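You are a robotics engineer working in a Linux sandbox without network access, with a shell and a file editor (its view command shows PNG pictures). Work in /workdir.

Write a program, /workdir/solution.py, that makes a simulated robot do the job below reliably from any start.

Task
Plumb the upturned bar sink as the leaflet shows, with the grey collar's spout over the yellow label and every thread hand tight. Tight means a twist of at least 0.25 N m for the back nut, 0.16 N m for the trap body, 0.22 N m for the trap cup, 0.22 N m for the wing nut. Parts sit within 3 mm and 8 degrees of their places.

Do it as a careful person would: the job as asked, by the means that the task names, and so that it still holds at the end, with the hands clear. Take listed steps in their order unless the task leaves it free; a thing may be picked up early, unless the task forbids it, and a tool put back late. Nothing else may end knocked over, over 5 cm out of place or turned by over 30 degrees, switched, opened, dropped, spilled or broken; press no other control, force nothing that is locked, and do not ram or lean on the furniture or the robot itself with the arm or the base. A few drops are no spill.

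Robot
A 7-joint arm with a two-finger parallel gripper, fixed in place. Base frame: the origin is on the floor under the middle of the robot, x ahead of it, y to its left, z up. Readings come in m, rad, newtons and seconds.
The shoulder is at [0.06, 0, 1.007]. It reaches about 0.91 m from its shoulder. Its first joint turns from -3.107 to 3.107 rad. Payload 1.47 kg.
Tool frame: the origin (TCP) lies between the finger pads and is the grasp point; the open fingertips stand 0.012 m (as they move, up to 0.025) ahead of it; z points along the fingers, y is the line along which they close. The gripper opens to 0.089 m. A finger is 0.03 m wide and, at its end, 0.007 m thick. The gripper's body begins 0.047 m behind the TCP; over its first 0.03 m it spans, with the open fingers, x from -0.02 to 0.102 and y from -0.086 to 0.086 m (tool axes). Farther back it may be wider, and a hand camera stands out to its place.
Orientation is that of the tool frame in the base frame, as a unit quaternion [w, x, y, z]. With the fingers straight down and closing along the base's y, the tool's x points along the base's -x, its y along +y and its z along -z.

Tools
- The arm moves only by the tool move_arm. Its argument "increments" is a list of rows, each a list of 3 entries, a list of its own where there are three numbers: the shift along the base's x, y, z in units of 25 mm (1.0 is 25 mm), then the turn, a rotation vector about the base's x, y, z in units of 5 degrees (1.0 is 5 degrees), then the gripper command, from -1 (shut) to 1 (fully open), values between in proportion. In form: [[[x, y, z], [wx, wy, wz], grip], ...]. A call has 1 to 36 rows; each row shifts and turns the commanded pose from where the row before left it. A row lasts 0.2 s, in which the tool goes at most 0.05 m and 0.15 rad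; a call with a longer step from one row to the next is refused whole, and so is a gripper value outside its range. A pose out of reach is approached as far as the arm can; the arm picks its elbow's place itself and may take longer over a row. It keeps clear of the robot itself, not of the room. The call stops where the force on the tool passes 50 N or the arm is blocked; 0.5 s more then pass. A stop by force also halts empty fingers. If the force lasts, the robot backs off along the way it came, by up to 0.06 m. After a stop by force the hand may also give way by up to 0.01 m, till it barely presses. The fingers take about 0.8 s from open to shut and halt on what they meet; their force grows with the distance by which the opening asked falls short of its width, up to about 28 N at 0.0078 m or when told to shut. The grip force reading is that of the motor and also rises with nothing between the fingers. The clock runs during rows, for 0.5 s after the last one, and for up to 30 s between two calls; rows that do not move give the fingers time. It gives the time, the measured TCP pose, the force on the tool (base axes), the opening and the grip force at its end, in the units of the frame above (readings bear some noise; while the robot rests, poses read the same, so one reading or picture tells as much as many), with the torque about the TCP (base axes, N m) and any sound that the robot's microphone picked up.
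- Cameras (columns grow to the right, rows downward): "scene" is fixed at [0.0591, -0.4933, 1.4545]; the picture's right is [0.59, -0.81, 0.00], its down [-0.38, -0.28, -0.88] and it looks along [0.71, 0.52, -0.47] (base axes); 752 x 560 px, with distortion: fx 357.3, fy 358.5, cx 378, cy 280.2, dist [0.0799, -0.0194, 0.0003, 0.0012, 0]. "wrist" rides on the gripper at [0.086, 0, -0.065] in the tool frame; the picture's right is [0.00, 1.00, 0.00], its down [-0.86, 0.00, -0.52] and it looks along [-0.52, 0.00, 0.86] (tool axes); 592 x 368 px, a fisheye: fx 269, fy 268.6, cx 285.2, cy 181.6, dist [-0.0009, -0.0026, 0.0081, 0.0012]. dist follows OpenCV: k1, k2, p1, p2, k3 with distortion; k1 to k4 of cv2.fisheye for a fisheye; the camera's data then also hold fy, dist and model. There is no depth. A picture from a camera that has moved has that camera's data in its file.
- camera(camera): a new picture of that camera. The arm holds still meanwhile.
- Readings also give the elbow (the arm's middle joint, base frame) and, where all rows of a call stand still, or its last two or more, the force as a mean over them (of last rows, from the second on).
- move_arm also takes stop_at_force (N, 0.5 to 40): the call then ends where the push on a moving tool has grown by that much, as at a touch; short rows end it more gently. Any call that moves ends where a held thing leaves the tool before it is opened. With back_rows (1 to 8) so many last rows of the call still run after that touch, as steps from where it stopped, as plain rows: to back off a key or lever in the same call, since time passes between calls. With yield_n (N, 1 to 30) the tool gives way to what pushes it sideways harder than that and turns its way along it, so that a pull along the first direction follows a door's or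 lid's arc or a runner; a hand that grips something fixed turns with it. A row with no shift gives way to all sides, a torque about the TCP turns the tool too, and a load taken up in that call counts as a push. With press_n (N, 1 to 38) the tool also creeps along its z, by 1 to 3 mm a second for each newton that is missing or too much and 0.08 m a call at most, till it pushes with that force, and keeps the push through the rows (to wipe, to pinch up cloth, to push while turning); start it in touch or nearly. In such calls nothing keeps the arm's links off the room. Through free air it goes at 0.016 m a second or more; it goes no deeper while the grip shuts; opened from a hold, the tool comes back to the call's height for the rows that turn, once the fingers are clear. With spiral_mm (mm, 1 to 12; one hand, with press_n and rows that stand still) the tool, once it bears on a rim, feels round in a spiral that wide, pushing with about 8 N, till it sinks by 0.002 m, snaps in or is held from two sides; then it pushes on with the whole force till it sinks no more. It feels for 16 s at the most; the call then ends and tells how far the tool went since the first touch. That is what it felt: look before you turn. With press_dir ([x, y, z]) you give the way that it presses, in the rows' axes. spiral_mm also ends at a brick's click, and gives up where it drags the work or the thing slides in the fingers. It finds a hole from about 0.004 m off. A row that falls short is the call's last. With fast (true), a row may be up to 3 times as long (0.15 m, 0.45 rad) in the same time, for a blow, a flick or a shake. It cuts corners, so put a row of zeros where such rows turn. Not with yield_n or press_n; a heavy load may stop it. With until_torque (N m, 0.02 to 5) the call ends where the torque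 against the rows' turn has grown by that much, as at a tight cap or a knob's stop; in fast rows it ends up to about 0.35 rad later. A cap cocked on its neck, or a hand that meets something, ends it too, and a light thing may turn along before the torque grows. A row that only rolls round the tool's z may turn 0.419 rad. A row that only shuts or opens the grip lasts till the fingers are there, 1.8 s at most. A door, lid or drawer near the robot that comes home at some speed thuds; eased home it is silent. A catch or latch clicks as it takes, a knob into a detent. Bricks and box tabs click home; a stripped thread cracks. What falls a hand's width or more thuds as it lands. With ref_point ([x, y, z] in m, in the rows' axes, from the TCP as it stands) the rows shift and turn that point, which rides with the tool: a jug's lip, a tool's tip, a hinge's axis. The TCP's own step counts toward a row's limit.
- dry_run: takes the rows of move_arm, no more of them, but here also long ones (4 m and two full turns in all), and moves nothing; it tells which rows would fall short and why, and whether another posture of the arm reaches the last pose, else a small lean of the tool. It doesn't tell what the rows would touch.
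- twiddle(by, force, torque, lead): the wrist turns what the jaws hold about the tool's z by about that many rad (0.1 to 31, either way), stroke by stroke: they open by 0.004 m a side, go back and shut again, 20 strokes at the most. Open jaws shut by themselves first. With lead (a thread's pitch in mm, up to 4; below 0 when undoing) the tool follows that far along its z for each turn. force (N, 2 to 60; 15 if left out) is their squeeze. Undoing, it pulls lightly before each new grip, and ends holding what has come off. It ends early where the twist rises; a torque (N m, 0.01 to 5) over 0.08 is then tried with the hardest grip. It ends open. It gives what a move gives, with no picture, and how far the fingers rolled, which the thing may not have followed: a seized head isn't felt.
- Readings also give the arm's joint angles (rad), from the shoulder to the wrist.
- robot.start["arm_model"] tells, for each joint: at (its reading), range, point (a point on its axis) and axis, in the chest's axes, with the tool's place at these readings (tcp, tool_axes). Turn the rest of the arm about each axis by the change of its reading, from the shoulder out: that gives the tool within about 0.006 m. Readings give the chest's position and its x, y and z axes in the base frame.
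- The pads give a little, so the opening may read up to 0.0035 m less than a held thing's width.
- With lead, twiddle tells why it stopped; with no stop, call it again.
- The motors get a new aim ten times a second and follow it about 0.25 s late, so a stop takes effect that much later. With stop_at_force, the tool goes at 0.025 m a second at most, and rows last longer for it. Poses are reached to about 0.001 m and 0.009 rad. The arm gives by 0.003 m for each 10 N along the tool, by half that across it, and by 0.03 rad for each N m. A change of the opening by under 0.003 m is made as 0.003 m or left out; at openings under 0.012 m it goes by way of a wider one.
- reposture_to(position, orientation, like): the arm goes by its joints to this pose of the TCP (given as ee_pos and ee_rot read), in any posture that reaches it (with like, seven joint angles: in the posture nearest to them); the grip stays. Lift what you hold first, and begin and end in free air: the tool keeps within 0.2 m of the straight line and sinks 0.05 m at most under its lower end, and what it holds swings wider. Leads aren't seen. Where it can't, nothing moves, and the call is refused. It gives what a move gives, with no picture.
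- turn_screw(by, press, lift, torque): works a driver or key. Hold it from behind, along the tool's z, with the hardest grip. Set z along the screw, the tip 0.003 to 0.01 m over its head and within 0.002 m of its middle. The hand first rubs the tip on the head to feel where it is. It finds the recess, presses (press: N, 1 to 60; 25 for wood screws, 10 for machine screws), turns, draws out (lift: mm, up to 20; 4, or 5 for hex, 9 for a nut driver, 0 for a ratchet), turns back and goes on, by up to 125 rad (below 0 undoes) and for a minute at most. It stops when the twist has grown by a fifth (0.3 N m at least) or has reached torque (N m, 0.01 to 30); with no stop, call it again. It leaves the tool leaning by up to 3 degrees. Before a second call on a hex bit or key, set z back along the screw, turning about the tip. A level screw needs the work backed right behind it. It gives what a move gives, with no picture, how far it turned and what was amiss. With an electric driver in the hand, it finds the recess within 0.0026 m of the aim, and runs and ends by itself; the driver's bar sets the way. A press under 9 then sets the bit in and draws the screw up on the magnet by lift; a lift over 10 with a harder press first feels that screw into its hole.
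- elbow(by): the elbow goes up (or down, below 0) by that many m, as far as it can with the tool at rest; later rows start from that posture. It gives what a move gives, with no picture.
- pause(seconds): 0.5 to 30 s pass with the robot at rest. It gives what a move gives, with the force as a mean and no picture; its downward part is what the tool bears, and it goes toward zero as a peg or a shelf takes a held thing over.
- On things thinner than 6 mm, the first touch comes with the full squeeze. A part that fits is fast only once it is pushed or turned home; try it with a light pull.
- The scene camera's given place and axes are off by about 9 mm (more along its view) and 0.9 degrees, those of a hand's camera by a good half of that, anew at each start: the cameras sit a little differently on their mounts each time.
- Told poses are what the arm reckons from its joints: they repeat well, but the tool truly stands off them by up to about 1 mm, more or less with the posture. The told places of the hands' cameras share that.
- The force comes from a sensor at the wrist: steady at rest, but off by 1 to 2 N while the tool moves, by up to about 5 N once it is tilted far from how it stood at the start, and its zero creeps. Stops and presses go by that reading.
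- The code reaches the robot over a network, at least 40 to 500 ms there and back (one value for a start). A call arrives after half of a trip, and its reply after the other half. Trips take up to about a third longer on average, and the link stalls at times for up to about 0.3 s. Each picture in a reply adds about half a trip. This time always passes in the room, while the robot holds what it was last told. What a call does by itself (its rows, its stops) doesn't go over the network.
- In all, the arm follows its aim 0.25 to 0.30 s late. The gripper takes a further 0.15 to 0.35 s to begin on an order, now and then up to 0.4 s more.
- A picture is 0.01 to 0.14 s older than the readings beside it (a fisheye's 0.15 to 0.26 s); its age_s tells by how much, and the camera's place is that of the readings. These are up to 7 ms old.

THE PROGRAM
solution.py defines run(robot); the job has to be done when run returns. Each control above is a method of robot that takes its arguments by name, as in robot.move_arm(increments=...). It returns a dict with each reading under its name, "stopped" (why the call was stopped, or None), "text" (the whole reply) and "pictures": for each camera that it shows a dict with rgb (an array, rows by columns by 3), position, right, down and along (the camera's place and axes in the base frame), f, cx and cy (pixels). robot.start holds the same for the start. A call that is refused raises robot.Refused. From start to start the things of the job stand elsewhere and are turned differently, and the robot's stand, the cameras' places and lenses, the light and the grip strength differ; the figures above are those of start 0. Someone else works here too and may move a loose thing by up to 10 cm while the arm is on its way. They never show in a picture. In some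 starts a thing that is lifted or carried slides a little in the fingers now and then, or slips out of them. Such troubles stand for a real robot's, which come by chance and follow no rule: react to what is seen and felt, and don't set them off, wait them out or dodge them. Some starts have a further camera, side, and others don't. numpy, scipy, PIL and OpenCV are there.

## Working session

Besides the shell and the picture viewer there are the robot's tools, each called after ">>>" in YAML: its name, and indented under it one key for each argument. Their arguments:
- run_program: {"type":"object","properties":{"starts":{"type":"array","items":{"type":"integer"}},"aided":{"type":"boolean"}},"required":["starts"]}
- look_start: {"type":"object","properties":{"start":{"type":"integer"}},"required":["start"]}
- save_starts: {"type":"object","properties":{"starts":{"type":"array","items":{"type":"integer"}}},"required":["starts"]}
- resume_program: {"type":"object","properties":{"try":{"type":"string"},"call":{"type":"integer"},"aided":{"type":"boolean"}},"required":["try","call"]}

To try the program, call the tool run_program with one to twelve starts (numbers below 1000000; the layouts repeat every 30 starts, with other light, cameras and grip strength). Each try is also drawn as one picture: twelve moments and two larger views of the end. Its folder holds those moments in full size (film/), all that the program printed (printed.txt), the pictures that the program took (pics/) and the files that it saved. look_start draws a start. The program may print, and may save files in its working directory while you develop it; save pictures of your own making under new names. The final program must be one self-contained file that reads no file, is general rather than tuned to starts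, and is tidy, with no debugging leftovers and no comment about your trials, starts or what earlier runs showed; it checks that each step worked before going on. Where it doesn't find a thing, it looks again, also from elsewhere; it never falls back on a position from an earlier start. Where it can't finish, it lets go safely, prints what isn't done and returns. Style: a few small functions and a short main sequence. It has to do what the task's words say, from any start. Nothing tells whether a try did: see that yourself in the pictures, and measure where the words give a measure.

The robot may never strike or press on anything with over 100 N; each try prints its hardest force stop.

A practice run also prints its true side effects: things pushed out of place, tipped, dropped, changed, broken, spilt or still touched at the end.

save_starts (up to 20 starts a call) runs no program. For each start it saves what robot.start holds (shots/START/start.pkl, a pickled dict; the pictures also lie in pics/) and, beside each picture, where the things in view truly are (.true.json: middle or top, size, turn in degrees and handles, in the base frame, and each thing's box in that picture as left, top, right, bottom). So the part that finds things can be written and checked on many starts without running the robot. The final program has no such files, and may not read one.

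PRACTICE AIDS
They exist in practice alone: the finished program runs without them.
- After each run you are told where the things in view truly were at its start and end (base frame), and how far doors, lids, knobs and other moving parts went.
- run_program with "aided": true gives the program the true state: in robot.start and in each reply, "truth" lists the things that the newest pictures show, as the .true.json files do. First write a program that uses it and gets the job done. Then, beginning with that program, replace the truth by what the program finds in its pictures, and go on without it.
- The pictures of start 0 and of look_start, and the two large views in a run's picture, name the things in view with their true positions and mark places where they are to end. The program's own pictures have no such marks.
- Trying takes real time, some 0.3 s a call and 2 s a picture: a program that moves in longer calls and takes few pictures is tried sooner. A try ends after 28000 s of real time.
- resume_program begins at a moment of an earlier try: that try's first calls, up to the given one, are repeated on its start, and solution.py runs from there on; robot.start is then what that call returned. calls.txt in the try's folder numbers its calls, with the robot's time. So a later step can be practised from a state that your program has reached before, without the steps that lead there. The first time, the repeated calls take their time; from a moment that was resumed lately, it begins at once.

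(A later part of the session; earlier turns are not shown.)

```bash
cd /workdir && wc -l src/* && cat src/1_model.py src/2_sight.py
```

```text
  244 src/1_model.py
  135 src/2_sight.py
  166 src/3_arm.py
  172 src/4_bench.py
  176 src/5_pick.py
  247 src/6_fit.py
 1140 total
"""Plumb an upturned bar sink as its leaflet shows, by the wrist camera and by touch.

Poses are 4 x 4 matrices in the base frame; lengths are in m, angles in rad.
"""
from dataclasses import dataclass
from itertools import product

import cv2
import numpy as np
from numpy.linalg import inv, norm
from scipy.optimize import least_squares
from scipy.spatial.transform import Rotation


class Trouble(Exception):
    """A step did not work."""


# ---------------------------------------------------------------- geometry

def frame(pos, yaw=0.0, pitch=0.0, roll=0.0):
    pose = np.eye(4)
    pose[:3, :3] = Rotation.from_euler("ZYX", [yaw, pitch, roll]).as_matrix()
    pose[:len(pos), 3] = pos
    return pose


def hand(pos, yaw, tilt=0.0, roll=0.0):
    """A tool pose: fingers down, the camera on the side of yaw, leaning back by tilt."""
    return frame(pos, yaw, -tilt, np.pi + roll)


def nudge(change):
    """The pose made of a shift and a rotation vector."""
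    pose = frame(change[:3])
    pose[:3, :3] = Rotation.from_rotvec(change[3:]).as_matrix()
    return pose


def raised(pose, by):
    return frame((0, 0, by)) @ pose


def carry(pose, points):
    return np.asarray(points) @ pose[:3, :3].T + pose[:3, 3]


def unit(vectors):
    return vectors / (norm(vectors, axis=-1, keepdims=True) + 1e-12)


def wrap(angle):
    return (angle + np.pi) % (2 * np.pi) - np.pi


def heading(pose):
    return np.arctan2(pose[1, 0], pose[0, 0])


def grid(centre, reach, cell, z=0.0):
    steps = np.arange(-round(reach / cell), round(reach / cell) + 1) * cell
    x, y = np.meshgrid(steps + centre[0], steps + centre[1])
    return np.dstack([x, y, np.full_like(x, z)])


def outside(boxes, points):
    """Distance in plan from rounded boxes, each (x, y, half length, half width, rounding)."""
    gaps = []
    for x, y, half_x, half_y, rounding in boxes:
        beyond = abs(points[..., :2] - (x, y)) - (half_x, half_y)
        gaps.append(norm(np.maximum(beyond, 0), axis=-1) + np.minimum(beyond.max(-1), 0) - rounding)
    return np.min(gaps, axis=0)


def disc(radius):
    return [(0, 0, 0, 0, radius)]


# An outline has one row for each point of an edge: the point, its tangent, the side that it is seen from
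# and, where the point lies on the axis of a rod, the rod's radius.

def circle(radius, z, side=0):
    """A level circle, seen from above (side 0), from outside (1) or from inside (-1)."""
    angles = np.linspace(0, 2 * np.pi, 60, endpoint=False)
    out = np.c_[np.cos(angles), np.sin(angles), 0 * angles]
    facing = side * out if side else np.tile((0, 0, 1), (len(out), 1))
    return np.hstack([radius * out + (0, 0, z), np.cross((0, 0, 1), out), facing, 0 * out[:, :1]])


def line(start, end, z, count):
    start, end = np.r_[start, z], np.r_[end, z]
    return np.hstack([np.linspace(start, end, count), np.tile([*unit(end - start), 0, 0, 1, 0], (count, 1))])


def rod(start, end, radius, count):
    axis = unit(np.subtract(end, start))
    return np.array([[*point, *(side * axis), 0, 0, 0, radius] for point in np.linspace(start, end, count) for side in (1, -1)])


def rectangle(x0, x1, half, z, corner, count):
    return np.vstack([line((x0 + corner, y), (x1 - corner, y), z, count) for y in (-half, half)]
                     + [line((x, corner - half), (x, half - corner), z, count) for x in (x0, x1)])


def ring(radius, bore, height):
    return np.vstack([circle(radius, height), circle(bore, height), circle(radius, 0, 1)])


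def placed(outline, pose):
    rot = pose[:3, :3].T
    return np.hstack([carry(pose, outline[:, :3]), outline[:, 3:6] @ rot, outline[:, 6:9] @ rot, outline[:, 9:]])


# ---------------------------------------------------------------- the things of the job

TABLE = 0.74
RAILS = 0.756

# Brightness, red over blue and green over both, as logarithms against the table's colour: middle and spread.
COLOURS = {
    "table": ((0, 0, 0), (9, 0.12, 9)),
    "blue": ((0, -0.7, 0), (9, 0.3, 9)),
    "red": ((0, 1.15, -0.27), (9, 0.5, 0.14)),
    "brass": ((0, 1.1, 0.25), (9, 0.5, 0.12)),
    "yellow": ((0.2, 1.35, 0.44), (0.5, 0.5, 0.16)),
    "wood": ((0, 0.78, 0.06), (9, 0.25, 0.06)),
    "white": ((0.4, 0.3, 0), (0.7, 0.13, 0.08)),
    "steel": ((0.2, 0.27, 0), (9, 0.13, 0.08)),
    "grey": ((-0.2, 0.19, 0), (0.7, 0.09, 0.08)),
    "black": ((-0.9, 0.35, 0), (0.45, 0.3, 0.1)),
}


@dataclass(eq=False)
class Shape:
    """How a thing looks and what room it takes, in its own frame."""
    name: str
    colour: str
    boxes: list                 # its plan
    height: float
    levels: tuple = (0,)        # heights at which the plan is looked for
    bore: float = 0.0
    period: float = 0.0         # the turn after which it looks the same, 0 if round
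    outline: np.ndarray = None
    origin: float = 0.0         # height of its frame over what it lies on

    @property
    def radius(self):
        return max(np.hypot(abs(x) + half_x, abs(y) + half_y) + rounding for x, y, half_x, half_y, rounding in self.boxes)

    def yaws(self, step):
        return np.arange(0, self.period, step) if self.period else [0]


@dataclass(eq=False)
class Part(Shape):
    """A shape that is picked up."""
    width: float = 0.0          # between the fingers
    tips: float = 0.0           # height of the fingertips in its frame
    grip_x: float = 0.0
    squeeze: float = 0.011      # by how much less than its width the fingers are told to shut
    soft: bool = False
    along: bool = False         # the fingers have to lie along its x
    upright: Shape = None       # what it becomes when stood on end


@dataclass
class Step:
    """Where a part goes. Heights are those of the part's foot."""
    part: Part
    post: float                 # place of the stud or the tail along the sink's x
    mouth: np.ndarray           # outline of what it goes over or into
    rim: float                  # height of that mouth
    rests: float                # where it stops when lowered
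    seat: float                 # where it ends
    yaw: float = None           # its turn against the sink, if that matters
    turn: float = 0.0           # length of its thread
    twist: float = 0.0          # torque to tighten it to
    push: float = None          # opening of the fingers that push it home


def rubber(name, colour, bore, height):
    return Part(name, colour, disc(0.029), height, (height,), bore, outline=ring(0.029, bore, height),
                width=0.058, tips=-0.003, squeeze=0.02, soft=True)


LABEL_EDGE = rectangle(-0.069, -0.047, 0.02, 0.1002, 0.002, 10)
FLANGE_EDGE = rectangle(-0.1147, 0.1847, 0.1147, 0.0027, 0.03, 30)
TAIL_EDGE = circle(0.01775, 0.156)
NECK_EDGE = np.vstack([circle(0.0227, 0.074), circle(0.0168, 0.074)])
BODY_EDGE = np.vstack([NECK_EDGE, circle(0.0285, 0.058, 1)])
TUBE_EDGE = np.vstack([circle(0.0159, 0.075), circle(0.01275, 0.075)])

SINK = Shape("sink", "steel", [(0.035, 0, 0.135, 0.1, 0.015)], 0.004, (0.003,), period=2 * np.pi,
             outline=np.vstack([TAIL_EDGE, LABEL_EDGE, FLANGE_EDGE]))
LABEL = Shape("label", "yellow", [(-0.058, 0, 0.011, 0.02, 0)], 0.1, (0.1,))
BOWL = Shape("bowl", "steel", [(0, 0, 0.047, 0.047, 0.05)], 0.1)
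REST = Shape("seal rest", "wood", [(0, 0, 0.075, 0.075, 0)], 0.016, (0.008,), period=np.pi / 2)
LEAFLET = Shape("leaflet", "white", [(0, 0, 0.21, 0.011, 0)], 0.03, (0.01,), period=np.pi)

WASHER = Part("blue washer", "blue", disc(0.021), 0.004, (0.004,), 0.0045, outline=ring(0.021, 0.0045, 0.004),
              width=0.042, tips=-0.002, squeeze=0.003)
DISC = Part("clamp disc", "steel", disc(0.022), 0.009, (0.001, 0.009), outline=ring(0.022, 0.005, 0.009),
            width=0.044, tips=0.002)
WING_NUT = Part("wing nut", "brass", disc(0.009) + [(0, 0, 0.02, 0.002, 0)], 0.02, (0.005, 0.015), period=np.pi,
                outline=np.vstack([ring(0.009, 0.004, 0.01)] + [line((0.013 * x, y), (0.019 * x, y), 0.018, 6)
                                                                for x in (-1, 1) for y in (-0.002, 0.002)]),
                width=0.018, tips=0.004, along=True)
GASKETS = [rubber(f"{which} black gasket", "black", 0.022, 0.005) for which in ("lower", "upper")]
COLLAR = Part("overflow collar", "grey", disc(0.028) + [(0.04, 0, 0.016, 0.0085, 0)], 0.018, (0.002, 0.016), 0.022,
              period=2 * np.pi, width=0.056, tips=0.004,
              outline=np.vstack([ring(0.028, 0.022, 0.018), rod((0.034, 0, 0.009), (0.054, 0, 0.009), 0.0085, 15)]))
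NUT = Part("back nut", "white", disc(0.028), 0.012, (0.001, 0.012), 0.0215, outline=ring(0.027, 0.0212, 0.012),
           width=0.056, tips=0.0025)
BODY = Part("trap body", "white", disc(0.028) + [(0, -0.04, 0.015, 0.0205, 0)], 0.074, (0.03, 0.055),
            period=2 * np.pi, outline=BODY_EDGE, width=0.0453, tips=0.061)
LYING_BODY = Part("trap body", "white", [(0.029, 0, 0.029, 0.028, 0), (0.066, 0, 0.008, 0.0225, 0),
                                         (0.0425, -0.045, 0.015, 0.0155, 0)], 0.029, period=2 * np.pi,
                  outline=placed(BODY_EDGE, frame((), 0, np.pi / 2)), origin=0.028,
                  width=0.0453, tips=-0.011, grip_x=0.076, along=True, upright=BODY)
SEAL = rubber("red seal", "red", 0.0235, 0.004)
TUBE = Part("dip tube", "grey", disc(0.016), 0.075, (0.002, 0.04, 0.075),
            outline=np.vstack([TUBE_EDGE, circle(0.0159, 0, 1)]), width=0.0318, tips=0.055)
CUP = Part("trap cup", "white", disc(0.029), 0.057, (0.002, 0.052), width=0.057, tips=0.035,
           outline=np.vstack([circle(0.0283, 0.052), circle(0.0283, 0, 1)]))

STUD = 0.145
ON_TAIL = dict(post=0, mouth=TAIL_EDGE, rim=0.896)
ON_STUD = dict(post=STUD, mouth=FLANGE_EDGE, rim=0.774)
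ON_NECK = dict(post=0, mouth=placed(NECK_EDGE, frame((0, 0, 0.142))), rim=0.956)
STEPS = [
    Step(WASHER, **ON_STUD, rests=0.747, seat=0.744, push=0.022),
    Step(DISC, **ON_STUD, rests=0.748, seat=0.748),
    Step(WING_NUT, **ON_STUD, rests=0.7645, seat=0.757, turn=40.0, twist=0.32),
    Step(GASKETS[0], **ON_TAIL, rests=0.896, seat=0.840, push=0.048),
    Step(COLLAR, **ON_TAIL, rests=0.845, seat=0.845, yaw=np.pi),
    Step(GASKETS[1], **ON_TAIL, rests=0.896, seat=0.863, push=0.048),
    Step(NUT, **ON_TAIL, rests=0.875, seat=0.868, turn=18.5, twist=0.36),
    Step(BODY, **ON_TAIL, rests=0.889, seat=0.882, yaw=0.0, turn=18.5, twist=0.26),
    Step(SEAL, **ON_NECK, rests=0.956, seat=0.940, push=0.051),
    Step(TUBE, **ON_NECK, rests=0.9065, seat=0.9065, push=0.02),
    Step(CUP, 0, placed(TUBE_EDGE, frame((0, 0, 0.1665))), 0.9815, rests=0.9535, seat=0.944, turn=18.5, twist=0.32),
]


# ---------------------------------------------------------------- sight

class View:
    """A wrist picture that can be read at any point of the room."""

    def __init__(self, picture, mount):
        self.picture, self.mount = picture, mount
        self.told = frame(picture["position"])
        self.told[:3, :3] = Rotation.from_matrix(np.transpose([picture[k] for k in ("right", "down", "along")])).as_matrix()
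        self.rgb = cv2.GaussianBlur(np.asarray(picture["rgb"], np.float32), (0, 0), 0.6)
        red, green, blue = np.log(self.rgb + 4).transpose(2, 0, 1)
        self.tones = np.dstack([(red + green + blue) / 3, red - blue, green - (red + blue) / 2])
        self.tones[self.fingers()] = np.nan

    @property
    def pose(self):
        return self.told @ nudge(self.mount)

    def fingers(self):
        """The broad dark patches that reach the picture's lower edge."""
        grey = self.rgb.mean(2)
        dark = cv2.morphologyEx(np.uint8(grey < 0.45 * np.median(grey)), cv2.MORPH_OPEN, np.ones((9, 9), np.uint8))
        patches = cv2.connectedComponents(dark)[1]
        return cv2.dilate(np.uint8(np.isin(patches, patches[-12:]) & (patches > 0)), np.ones((5, 5), np.uint8)) > 0

    def sample(self, image, points):
        seen, lens = carry(inv(self.pose), points), self.picture
        radius = np.hypot(seen[..., 0], seen[..., 1]) + 1e-9
        angle = np.arctan2(radius, seen[..., 2])
        scale = angle * np.polyval([*lens["dist"][::-1], 1.0], angle ** 2) / radius
        columns = np.float32(lens["f"] * scale * seen[..., 0] + lens["cx"])
        rows = np.float32(lens["fy"] * scale * seen[..., 1] + lens["cy"])
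        return cv2.remap(image, columns, rows, cv2.INTER_LINEAR, borderValue=(np.nan,) * 3)

    def facing(self, outline):
        return (np.sum(outline[:, 6:9] * unit(self.pose[:3, 3] - outline[:, :3]), axis=1) > 0.1) | (outline[:, 9] > 0)

    def rays(self, outline):
        """The ray from the lens to each point of an outline, and the direction across the edge there."""
        rays = outline[:, :3] - self.pose[:3, 3]
        across = unit(np.cross(outline[:, 3:6], rays))
        return rays + across * outline[:, 9:], across

    def contrast(self, outline, shifts):
        """How sharply the colour changes across each point of an outline, for each of some shifts."""
        rays, across = self.rays(outline)
        points = self.pose[:3, 3] + rays[:, None] + shifts
        step = 0.8 * (across * norm(rays, axis=1, keepdims=True) / self.picture["f"])[:, None]
        return np.nan_to_num(norm(self.sample(self.rgb, points + step) - self.sample(self.rgb, points - step), axis=-1))

    def edges(self, outline, reach):
        """The sharpest edge near each point: the plane through it and the lens, and whether there is one."""
        rays, across = self.rays(outline)
        shifts = across[:, None] * np.linspace(-reach, reach, 41)[:, None]
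        contrast = self.contrast(outline, shifts)
        best = contrast.argmax(1)
        planes = unit(np.cross(outline[:, 3:6], rays + shifts[np.arange(len(best)), best])) @ self.pose[:3, :3]
        return planes, (best > 0) & (best < 40) & (contrast.max(1) > 8) & self.facing(outline)


def refine(views, outline, pose, free, reaches):
    """Pull an outline onto the edges in some views. Free are entries of the pose's change (0 to 5) and of the
    camera's mount (6 to 11). Gives the pose and the share of the outline that lies on an edge."""
    mount = views[0].mount
    for reach in reaches:
        found = [view.edges(placed(outline, pose), reach) for view in views]

        def misses(values):
            change = np.zeros(12)
            change[free] = values
            points = carry(pose @ nudge(change[:6]), outline[:, :3])
            pixels = []
            for view, (planes, ok) in zip(views, found):
                seen = carry(inv(view.pose @ nudge(change[6:])), points)
                pixels.append((view.picture["f"] * (np.sum(planes * seen, 1) + outline[:, 9]) / norm(seen, axis=1))[ok])
            return np.concatenate([*pixels, 30 * values])

        best = least_squares(misses, np.zeros(len(free)), loss="cauchy", f_scale=max(0.4, 200 * reach), x_scale=0.001)
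        change = np.zeros(12)
        change[free] = best.x
        pose = pose @ nudge(change[:6])
        mount += change[6:]
    in_sight = sum(np.sum(view.facing(placed(outline, pose))) for view in views)
    return pose, np.sum(abs(best.fun[:-len(free)]) < 0.8) / max(in_sight, 1)


def trace(view, outline, pose, free, reach=0.012):
    """Find an outline within reach of where it should be."""
    shifts = grid((0, 0), reach, 0.001).reshape(-1, 3)
    best = (-1, pose)
    for yaw in np.arange(-0.15, 0.16, 0.03) if 5 in free else [0]:
        turned = pose @ frame((), yaw)
        seen = placed(outline, turned)
        support = np.sqrt(np.minimum(view.contrast(seen[view.facing(seen)], shifts), 60)).mean(0)
        if support.max() > best[0]:
            best = support.max(), frame(shifts[support.argmax()]) @ turned
    return refine([view], outline, best[1], free, (0.0013, 0.001, 0.001))


def table_tone(views):
    """The colour of the table: the bluest large surface in front of the robot."""
    points = grid((0.6, 0.15), 0.3, 0.005, TABLE)
    tones = np.vstack([view.sample(view.tones, points).reshape(-1, 3) for view in views])
    tones = tones[np.isfinite(tones[:, 0])]
    return np.median(tones[tones[:, 1] < np.percentile(tones[:, 1], 40)], axis=0)


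def likeness(views, white_point, colour, points):
    """How much points look like a colour, 0 to 1, with most trust in the views from straight above."""
    middle, spread = COLOURS[colour]
    total, weights = 0.0, 0.02
    for view in views:
        like = np.exp(-np.sum(((view.sample(view.tones, points) - white_point - middle) / spread) ** 2, axis=-1) ** 2)
        weight = np.isfinite(like) * unit(view.pose[:3, 3] - points)[..., 2] ** 4
        total, weights = total + weight * np.nan_to_num(like), weights + weight
    return total / weights


def matches(views, white_point, shape, points, yaws):
    """For each yaw and each point of a grid: how much more of its colour lies within the shape than round it."""
    cell = points[0, 1, 0] - points[0, 0, 0]
    band = max(0.007, 3 * cell)
    seen = np.mean([likeness(views, white_point, shape.colour, points + (0, 0, z)) for z in shape.levels], axis=0)
    near = grid((0, 0), shape.radius + band, cell)
    scores = []
    for yaw in yaws:
        gap = outside(shape.boxes, carry(frame((), -yaw), near))
        if shape.bore:
            gap = np.maximum(gap, shape.bore - norm(near, axis=-1))
        face = np.clip(0.5 - gap / cell, 0, 1)
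        rim = np.clip(0.5 - (gap - band) / cell, 0, 1) - face
        scores.append(cv2.filter2D(seen, -1, face / face.sum() - rim / rim.sum(), borderType=cv2.BORDER_CONSTANT))
    return np.array(scores)
```

```bash
cd /workdir && cat src/3_arm.py src/4_bench.py
```

```text
# ---------------------------------------------------------------- the arm

WRIST_LIMIT = 2.9       # of the last joint, either way
CROSSING = 0.56         # the wrist keeps within this radius while the arm swings round


def tip(width):
    """How far the fingertips stand ahead of the TCP at an opening."""
    return np.sqrt(0.055 ** 2 - (width / 2 - 0.009) ** 2) - 0.0297


def hand_balls(width, tool):
    """Balls that cover the fingers, the gripper and the camera at a tool pose, each as its middle and radius."""
    finger = [(x, width / 2 + y, z, radius) for x in (-0.011, 0, 0.011) for y, z, radius in (
        (0.004, tip(width) - 0.004, 0.004), (0.006, tip(width) - 0.018, 0.007), (0.013, -0.02, 0.012), (0.029, -0.04, 0.013))]
    body = [(0, 0.035, -0.075, 0.03), (0, 0, -0.13, 0.045), (0.045, 0, -0.1, 0.025), (0.086, 0, -0.085, 0.027)]
    balls = np.vstack([np.array(finger + body) * (1, side, 1, 1) for side in (1, -1)])
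    return np.c_[carry(tool, balls[:, :3]), balls[:, 3]]


class Arm:
    """The robot, with the pose that it was last told (aim) and the one that it reads (pose)."""

    def __init__(self, robot):
        self.robot, start = robot, robot.start
        model, chest = start["arm_model"], frame(start["chest position"])
        chest[:3, :3] = np.transpose(start["chest axes"])
        self.zero, self.limits = np.array(model["at"]), np.array(model["range"]).T
        self.pivots, self.axes = carry(chest, model["point"]), unit(np.array(model["axis"]) @ chest[:3, :3].T)
        self.tool = frame(carry(chest, model["tcp"]))
        self.tool[:3, :3] = chest[:3, :3] @ np.transpose(model["tool_axes"])
        self.width = start["opening"]
        self.read(start)
        self.aim = self.pose

    def read(self, reply):
        w, x, y, z = reply["ee_rot"]
        self.pose = frame(reply["ee_pos"])
        self.pose[:3, :3] = Rotation.from_quat([x, y, z, w]).as_matrix()
        self.joints, self.opening = np.array(reply["joint angles"]), reply["opening"]
        self.twist, self.stopped = reply["torque"][2], reply["stopped"]
        self.holds = reply["grip_force"] > 0.7 and self.opening > 0.002

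    def chain(self, joints):
        """The tool's pose, and each joint's pivot and axis."""
        pose, pivots, axes = np.eye(4), [], []
        turns = Rotation.from_rotvec(self.axes * (joints - self.zero)[:, None]).as_matrix()
        for turn, pivot, axis in zip(turns, self.pivots, self.axes):
            pivots.append(carry(pose, pivot))
            axes.append(pose[:3, :3] @ axis)
            pose = pose @ np.vstack([np.c_[turn, pivot - turn @ pivot], (0, 0, 0, 1)])
        return pose @ self.tool, np.array(pivots), np.array(axes)

    def bearing(self, pos):
        return np.arctan2(*(pos[:2] - self.pivots[0, :2])[::-1])

    def outwards(self, pose, by):
        return frame(by * unit(pose[:2, 3] - self.pivots[0, :2])) @ pose

    def posture(self, goal):
        """Joint angles for a pose with the elbow up, or None."""
        bearing = self.bearing(goal[:3, 3])
        side = np.sign(np.sin(np.arctan2(goal[1, 2], goal[0, 2]) - bearing))
        joints = np.array([bearing, 0.3, 0, 1.5, 0, 1, wrap(bearing - heading(goal))] if goal[2, 2] < -0.3 else
                          [bearing - 0.5 * side, 0.6, 0, 2.1, 1.6 * side, 1.6, -2.8 * side])
        for _ in range(40):
            pose, pivots, axes = self.chain(joints)
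            error = np.r_[(goal - pose)[:3, 3], 0.3 * Rotation.from_matrix(goal[:3, :3] @ pose[:3, :3].T).as_rotvec()]
            if norm(error) < 0.0005:
                return joints
            rates = np.r_[np.cross(axes, pose[:3, 3] - pivots).T, 0.3 * axes.T] * (1, 1, 0, 1, 1, 1, 1)
            change = rates.T @ np.linalg.solve(rates @ rates.T + 1e-4 * np.eye(6), error)
            joints = np.clip(joints + change * min(1, 0.4 / abs(change).max()), *self.limits)
        return None

    def reaches(self, goal):
        """Whether a pose can be held with something to spare in the arm's length and in the wrist."""
        joints = self.posture(self.outwards(goal, 0.008))
        return joints is not None and abs(joints[6]) < WRIST_LIMIT + 0.05 and joints[5] > 0.15

    def balls(self, goal, width):
        """Balls that cover the hand and the forearm at a pose."""
        pivots = self.chain(self.posture(goal))[1]
        links = np.vstack([np.linspace(a, b, 6) for a, b in zip(pivots[3:], pivots[4:])])
        return np.vstack([hand_balls(width, goal), np.c_[links, np.full(len(links), 0.048)]])

    def send(self, shift, turn, count, still=0, **options):
        """Shift and turn the aim in equal rows. Tells whether the call was stopped."""
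        grip = float(np.clip(self.width / 0.0444 - 1, -1, 1))
        row = [(np.array(shift) / count / 0.025).tolist(), (np.degrees(turn) / count / 5).tolist(), grip]
        self.read(self.robot.move_arm(increments=[row] * count + [[[0, 0, 0], [0, 0, 0], grip]] * still, **options))
        rot, self.aim = Rotation.from_rotvec(turn).as_matrix() @ self.aim[:3, :3], frame(self.aim[:3, 3] + shift)
        self.aim[:3, :3] = rot
        if self.stopped or "press_n" in options:
            self.aim = self.pose
        return bool(self.stopped)

    def go(self, goal, width=None, step=0.04, still=0, **options):
        """Move straight to a pose. Tells whether the call was stopped."""
        self.width = self.width if width is None else width
        shift, turn = (goal - self.aim)[:3, 3], Rotation.from_matrix(goal[:3, :3] @ self.aim[:3, :3].T).as_rotvec()
        count = int(np.clip(np.ceil(max(norm(shift) / step, norm(turn) / 0.13)), 1, 36 - still))
        return self.send(shift, turn, count, still, **options)

    def move(self, goal, width=None, **options):
        """Move straight through free air."""
        if self.go(goal, width, **options) or norm((goal - self.pose)[:3, 3]) > 0.008:
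            self.aim = self.pose
            raise Trouble(f"the hand did not get through ({self.stopped})")

    def feel(self, goal, force=4.0, step=0.003):
        """Move slowly until the pose or a touch. Tells whether it touched."""
        return self.go(goal, step=step, stop_at_force=force)

    def grip(self, width):
        self.go(self.aim, width, still=2)

    def roll(self, angle, rate=0.4, lead=0.0, **options):
        """Turn the upright hand clockwise as seen from above, by rate in each row, sinking by lead for each rad."""
        self.send((0, 0, -lead * angle), (0, 0, -angle), int(np.clip(np.ceil(abs(angle) / rate), 1, 36)), **options)

    def settle(self, goal, point):
        """Creep until a point that rides with the tool stands where it does at the goal."""
        for _ in range(4):
            error = carry(goal, point) - carry(self.pose, point)
            if norm(error[:2]) < 0.0003:
                break
            self.send(error, (0, 0, 0), 1, still=1)
        self.aim = goal

    def way_up(self, pose, height):
        """Poses that lead from a pose up to a height, drawing in as far as the arm's length asks."""
        way = [pose]
        while way[-1][2, 3] < height - 0.001:
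            near_limit = self.posture(self.outwards(way[-1], 0.1)) is None
            above = raised(way[-1], min(height - way[-1][2, 3], 0.07 if near_limit else 1))
            way.append(next((p for p in (self.outwards(above, -by) for by in np.arange(0, 0.12, 0.01))
                             if self.posture(self.outwards(p, 0.008)) is not None), above))
        wrist = norm(carry(way[-1], (0, 0, -0.2))[:2] - self.pivots[0, :2])
        return way[1:] + [self.outwards(way[-1], CROSSING - wrist)] * int(wrist > CROSSING + 0.005)

    def swing(self, goal):
        """Go to a pose by the joints, with the elbow up."""
        joints = self.posture(goal)
        if joints is None:
            raise Trouble("a pose is out of reach")
        x, y, z, w = Rotation.from_matrix(goal[:3, :3]).as_quat()
        try:
            self.read(self.robot.reposture_to(position=goal[:3, 3].tolist(), orientation=[w, x, y, z], like=joints.tolist()))
        except self.robot.Refused as refusal:
            raise Trouble(f"a move was refused ({refusal})") from None
        self.aim = self.pose if self.stopped else goal
        if self.stopped:
            raise Trouble(f"a move was stopped ({self.stopped})")

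    def travel(self, goal, height, width=None):
        """Rise to a height, swing over and come down to a pose."""
        for pose in self.way_up(self.aim, height):
            self.move(pose)
        first, *rest = [goal, *self.way_up(goal, height)][::-1]
        self.swing(first)
        for pose in rest:
            self.move(pose, width)
        self.move(goal, width)


# ---------------------------------------------------------------- what lies where

SURVEY_HEIGHT = 1.04
SURVEY = [(0.45, 0, -0.45), (0.45, 0, 0.25), (0.45, 0, 0.9),            # radius, tilt, bearing
          (0.62, 0.54, 0.95), (0.62, 0.54, 0.48), (0.62, 0.54, 0), (0.62, 0.54, -0.5)]
CALIBRATION = [(0, -0.05, 0, 1.0), (-2, 0, 0.06, 1.0), (-2, 0, 0, 0.95),  # turn, ahead, aside, height
               (0, 0, 0, 0.95), (2, 0, 0, 0.95), (2, 0, -0.06, 1.0)]
AREA = (0.6, 0.15), 0.6
SEARCH_ORDER = [WASHER, SEAL, *GASKETS, DISC, NUT, COLLAR, CUP, LYING_BODY, WING_NUT, TUBE]
PLAN, SPACE, MOUNT = [0, 1], [0, 1, 2], [6, 7, 8, 9, 10, 11]


class Bench:
    """The things on the table, as the wrist camera last showed them."""

    def __init__(self, arm):
        self.arm, self.mount = arm, np.zeros(6)
        self.poses, self.loose = {}, list(SEARCH_ORDER)
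        self.stack = [(BOWL.boxes, TABLE + BOWL.height), (disc(0.021), ON_TAIL["rim"])]
        self.views = self.white_point = self.held = None

    def cruise(self, hang=0.025):
        """A height of the TCP at which something that hangs from it passes over everything."""
        return max(top for _, top in self.stack) + hang + 0.04

    def post(self, step, z):
        return carry(self.poses[SINK], (step.post, 0, z - TABLE))

    def form(self, part):
        """The shape in which a part lies there, standing or on its side, or None."""
        return next((shape for shape in self.poses if shape is part or getattr(shape, "upright", None) is part), None)

    def look(self):
        return View(self.arm.robot.camera(camera="wrist")["pictures"]["wrist"], self.mount)

    def look_round(self, offset=0.0):
        self.views = []
        for radius, tilt, bearing in SURVEY:
            pos = carry(frame(self.arm.pivots[0, :2], bearing + offset), (radius, 0, SURVEY_HEIGHT))
            self.arm.travel(hand(pos, bearing + offset, tilt), SURVEY_HEIGHT)
            self.views.append(self.look())
        self.white_point = table_tone(self.views)

    def calibrate(self):
        """Learn how the camera sits on its mount from pictures of the sink."""
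        sink, views = self.poses[SINK], []
        for turn, ahead, aside, z in CALIBRATION:
            yaw = self.arm.bearing(sink[:3, 3]) + turn
            self.arm.travel(hand(carry(frame(sink[:2, 3], yaw), (ahead, -aside, z)), yaw), z)
            views.append(self.look())
        marks = np.vstack([TAIL_EDGE, LABEL_EDGE])
        seen = np.concatenate([trace(view, marks, sink, PLAN, 0.03)[0][:2, 3] for view in views])
        terms = np.vstack([np.c_[np.eye(2), -view.pose[:2, :2]] for view in views])
        sink[:2, 3], self.mount[:2] = np.split(np.linalg.lstsq(terms, seen, rcond=None)[0], 2)
        sink, share = refine(views, marks, sink, PLAN + [5] + MOUNT, (0.006, 0.004, 0.002))
        if share < 0.65:
            self.mount[:] = 0
            raise Trouble("the sink's edges do not fit the pictures")
        self.poses[SINK] = refine(views, SINK.outline, sink, PLAN + [5] + MOUNT, (0.004, 0.002, 0.0012))[0]
        note("calibrated", SINK, self.poses[SINK], share=share)

    def search(self, shape, ground=TABLE, cell=0.003, allowed=None, also=None):
        """The best place for a shape in the last look round: its score and pose."""
        points = grid(*AREA, cell, ground + shape.origin)
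        yaws = shape.yaws(0.05 if cell > 0.004 else 0.1)
        scores = sum(matches(self.views, self.white_point, s, points, yaws) for s in (shape, also) if s)
        if allowed:
            scores = scores * allowed(points)
        yaw, *cell_index = np.unravel_index(scores.argmax(), scores.shape)
        return scores.max(), frame(points[tuple(cell_index)], yaws[yaw])

    def gap(self, shape, points):
        return outside(shape.boxes, carry(inv(self.poses[shape]), points))

    def find_sink(self):
        score, pose = self.search(SINK, cell=0.006, also=LABEL)
        if score < 0.3:
            raise Trouble("the sink is not in sight")
        self.poses[SINK] = refine(self.views, SINK.outline, pose, PLAN + [5], (0.008, 0.004, 0.002))[0]

    def find_furniture(self):
        """The leaflet, turned so that it leans away along its y, and the seal rest."""
        leaflet = self.search(LEAFLET, cell=0.006, allowed=lambda p: (self.gap(SINK, p) > 0.01) & (p[..., 0] > 0.6))[1]
        self.poses[LEAFLET] = leaflet @ frame((), np.pi * (leaflet[0, 1] < 0))
        earlier, self.poses[REST] = self.poses.get(REST), self.search(REST)[1]
        if earlier is not None:
            self.turn_rest(heading(earlier))

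    def turn_rest(self, rails):
        rest = self.poses[REST]
        self.poses[REST] = rest @ frame((), np.round((rails - heading(rest)) / (np.pi / 2)) * np.pi / 2)

    def find_parts(self):
        """Find each loose part, on the table or on the rest, away from those found before it."""
        for part in self.loose:
            self.poses.pop(part, None)

        def free(points):
            taken = np.min([self.gap(shape, points) for shape in self.poses if shape is not REST], axis=0) < 0.008
            behind = carry(inv(self.poses[LEAFLET]), points)
            return ~taken & ~((abs(behind[..., 0]) < 0.22) & (behind[..., 1] > 0))

        for part in self.loose:
            options = [self.search(part, allowed=lambda p: free(p) & (self.gap(REST, p) > 0))]
            if part.tips < 0 and not part.upright:
                options.append(self.search(part, RAILS, allowed=lambda p: free(p) & (self.gap(REST, p) < 0)))
            score, pose = max(options, key=lambda option: option[0])
            if score > 0.15:
                self.poses[part] = pose

    def survey(self, offset=0.0):
        self.look_round(offset)
        self.find_sink()
        if not self.mount.any():
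            self.calibrate()
        first = REST not in self.poses
        self.find_furniture()
        self.find_parts()
        if first and all(part in self.poses for part in GASKETS):
            between = self.poses[GASKETS[0]] - self.poses[GASKETS[1]]
            self.turn_rest(np.arctan2(between[1, 3], between[0, 3]))

    def locate(self, part):
        """Look closely at a part under the hand."""
        view, pose = self.look(), self.poses[part]
        points, yaws = grid(pose[:2, 3], 0.09, 0.002, pose[2, 3]), part.yaws(0.1)
        scores = matches([view], self.white_point, part, points, yaws) * (norm(points - pose[:3, 3], axis=-1) < 0.02)
        yaw, *cell_index = np.unravel_index(scores.argmax(), scores.shape)
        pose = frame(points[tuple(cell_index)], yaws[yaw])
        self.poses[part], share = trace(view, part.outline, pose, PLAN + [5] * bool(part.period), 0.006)
        note("locate", part, self.poses[part], score=scores.max(), share=share)
        if scores.max() < 0.15 or share < 0.3:
            del self.poses[part]
            raise Trouble("it is not where it was seen")

    def track_sink(self, view, mouth):
        """Follow the sink's small shifts by the mouth that the next part goes on."""
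        sink = trace(view, mouth, self.poses[SINK], PLAN, 0.008)[0]
        sink = refine([view], np.vstack([mouth, LABEL_EDGE]), sink, PLAN + [5], (0.003, 0.002))[0]
        sink, share = refine([view], mouth, sink, PLAN + [5], (0.001, 0.001))
        note("track", SINK, sink, share=share)
        if share < 0.15:
            raise Trouble("the sink is not where it was seen")
        self.poses[SINK] = sink

    def obstacles(self, but):
        """Upright prisms, each as a pose, a plan and the height of its top."""
        prisms = [(self.poses[SINK], boxes, top) for boxes, top in self.stack]
        prisms += [(self.poses[LEAFLET], [(0, 0.016 * k, 0.21, 0.012, 0)], TABLE + 0.023 * (k + 1)) for k in range(12)]
        return prisms + [(pose, shape.boxes, pose[2, 3] + shape.height) for shape, pose in self.poses.items() if shape not in but]

    def clearance(self, balls, but=()):
        """The least gap between some balls and the things on the table; the table counts for all but the fingers."""
        over_table = (balls[:, 2] - balls[:, 3] - TABLE)[balls[:, 3] > 0.02]
        return min(over_table.min(initial=1), *(prism_gap(balls, *prism) for prism in self.obstacles(but)))

    def open_places(self):
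        """Bare places on the table within easy reach, the roomiest first."""
        points = grid(*AREA, 0.01, TABLE)
        bare = cv2.erode(likeness(self.views, self.white_point, "table", points), np.ones((11, 11), np.uint8)) > 0.5
        radius = norm(points[..., :2] - self.arm.pivots[0, :2], axis=-1)
        points = points[::3, ::3][(bare & (radius > 0.36) & (radius < 0.62))[::3, ::3]]
        room = np.min([outside(boxes, carry(inv(pose), points)) for pose, boxes, _ in self.obstacles(())], axis=0)
        way = norm(points - self.arm.pose[:3, 3], axis=1)
        return [points[i] for i in np.argsort(0.05 * way - np.minimum(room, 0.13)) if room[i] > 0.06]


def prism_gap(balls, pose, boxes, top):
    side, above = outside(boxes, carry(inv(pose), balls[:, :3])), balls[:, 2] - top
    return np.min(np.where((side > 0) & (above > 0), np.hypot(side, above), np.maximum(side, above)) - balls[:, 3])
```

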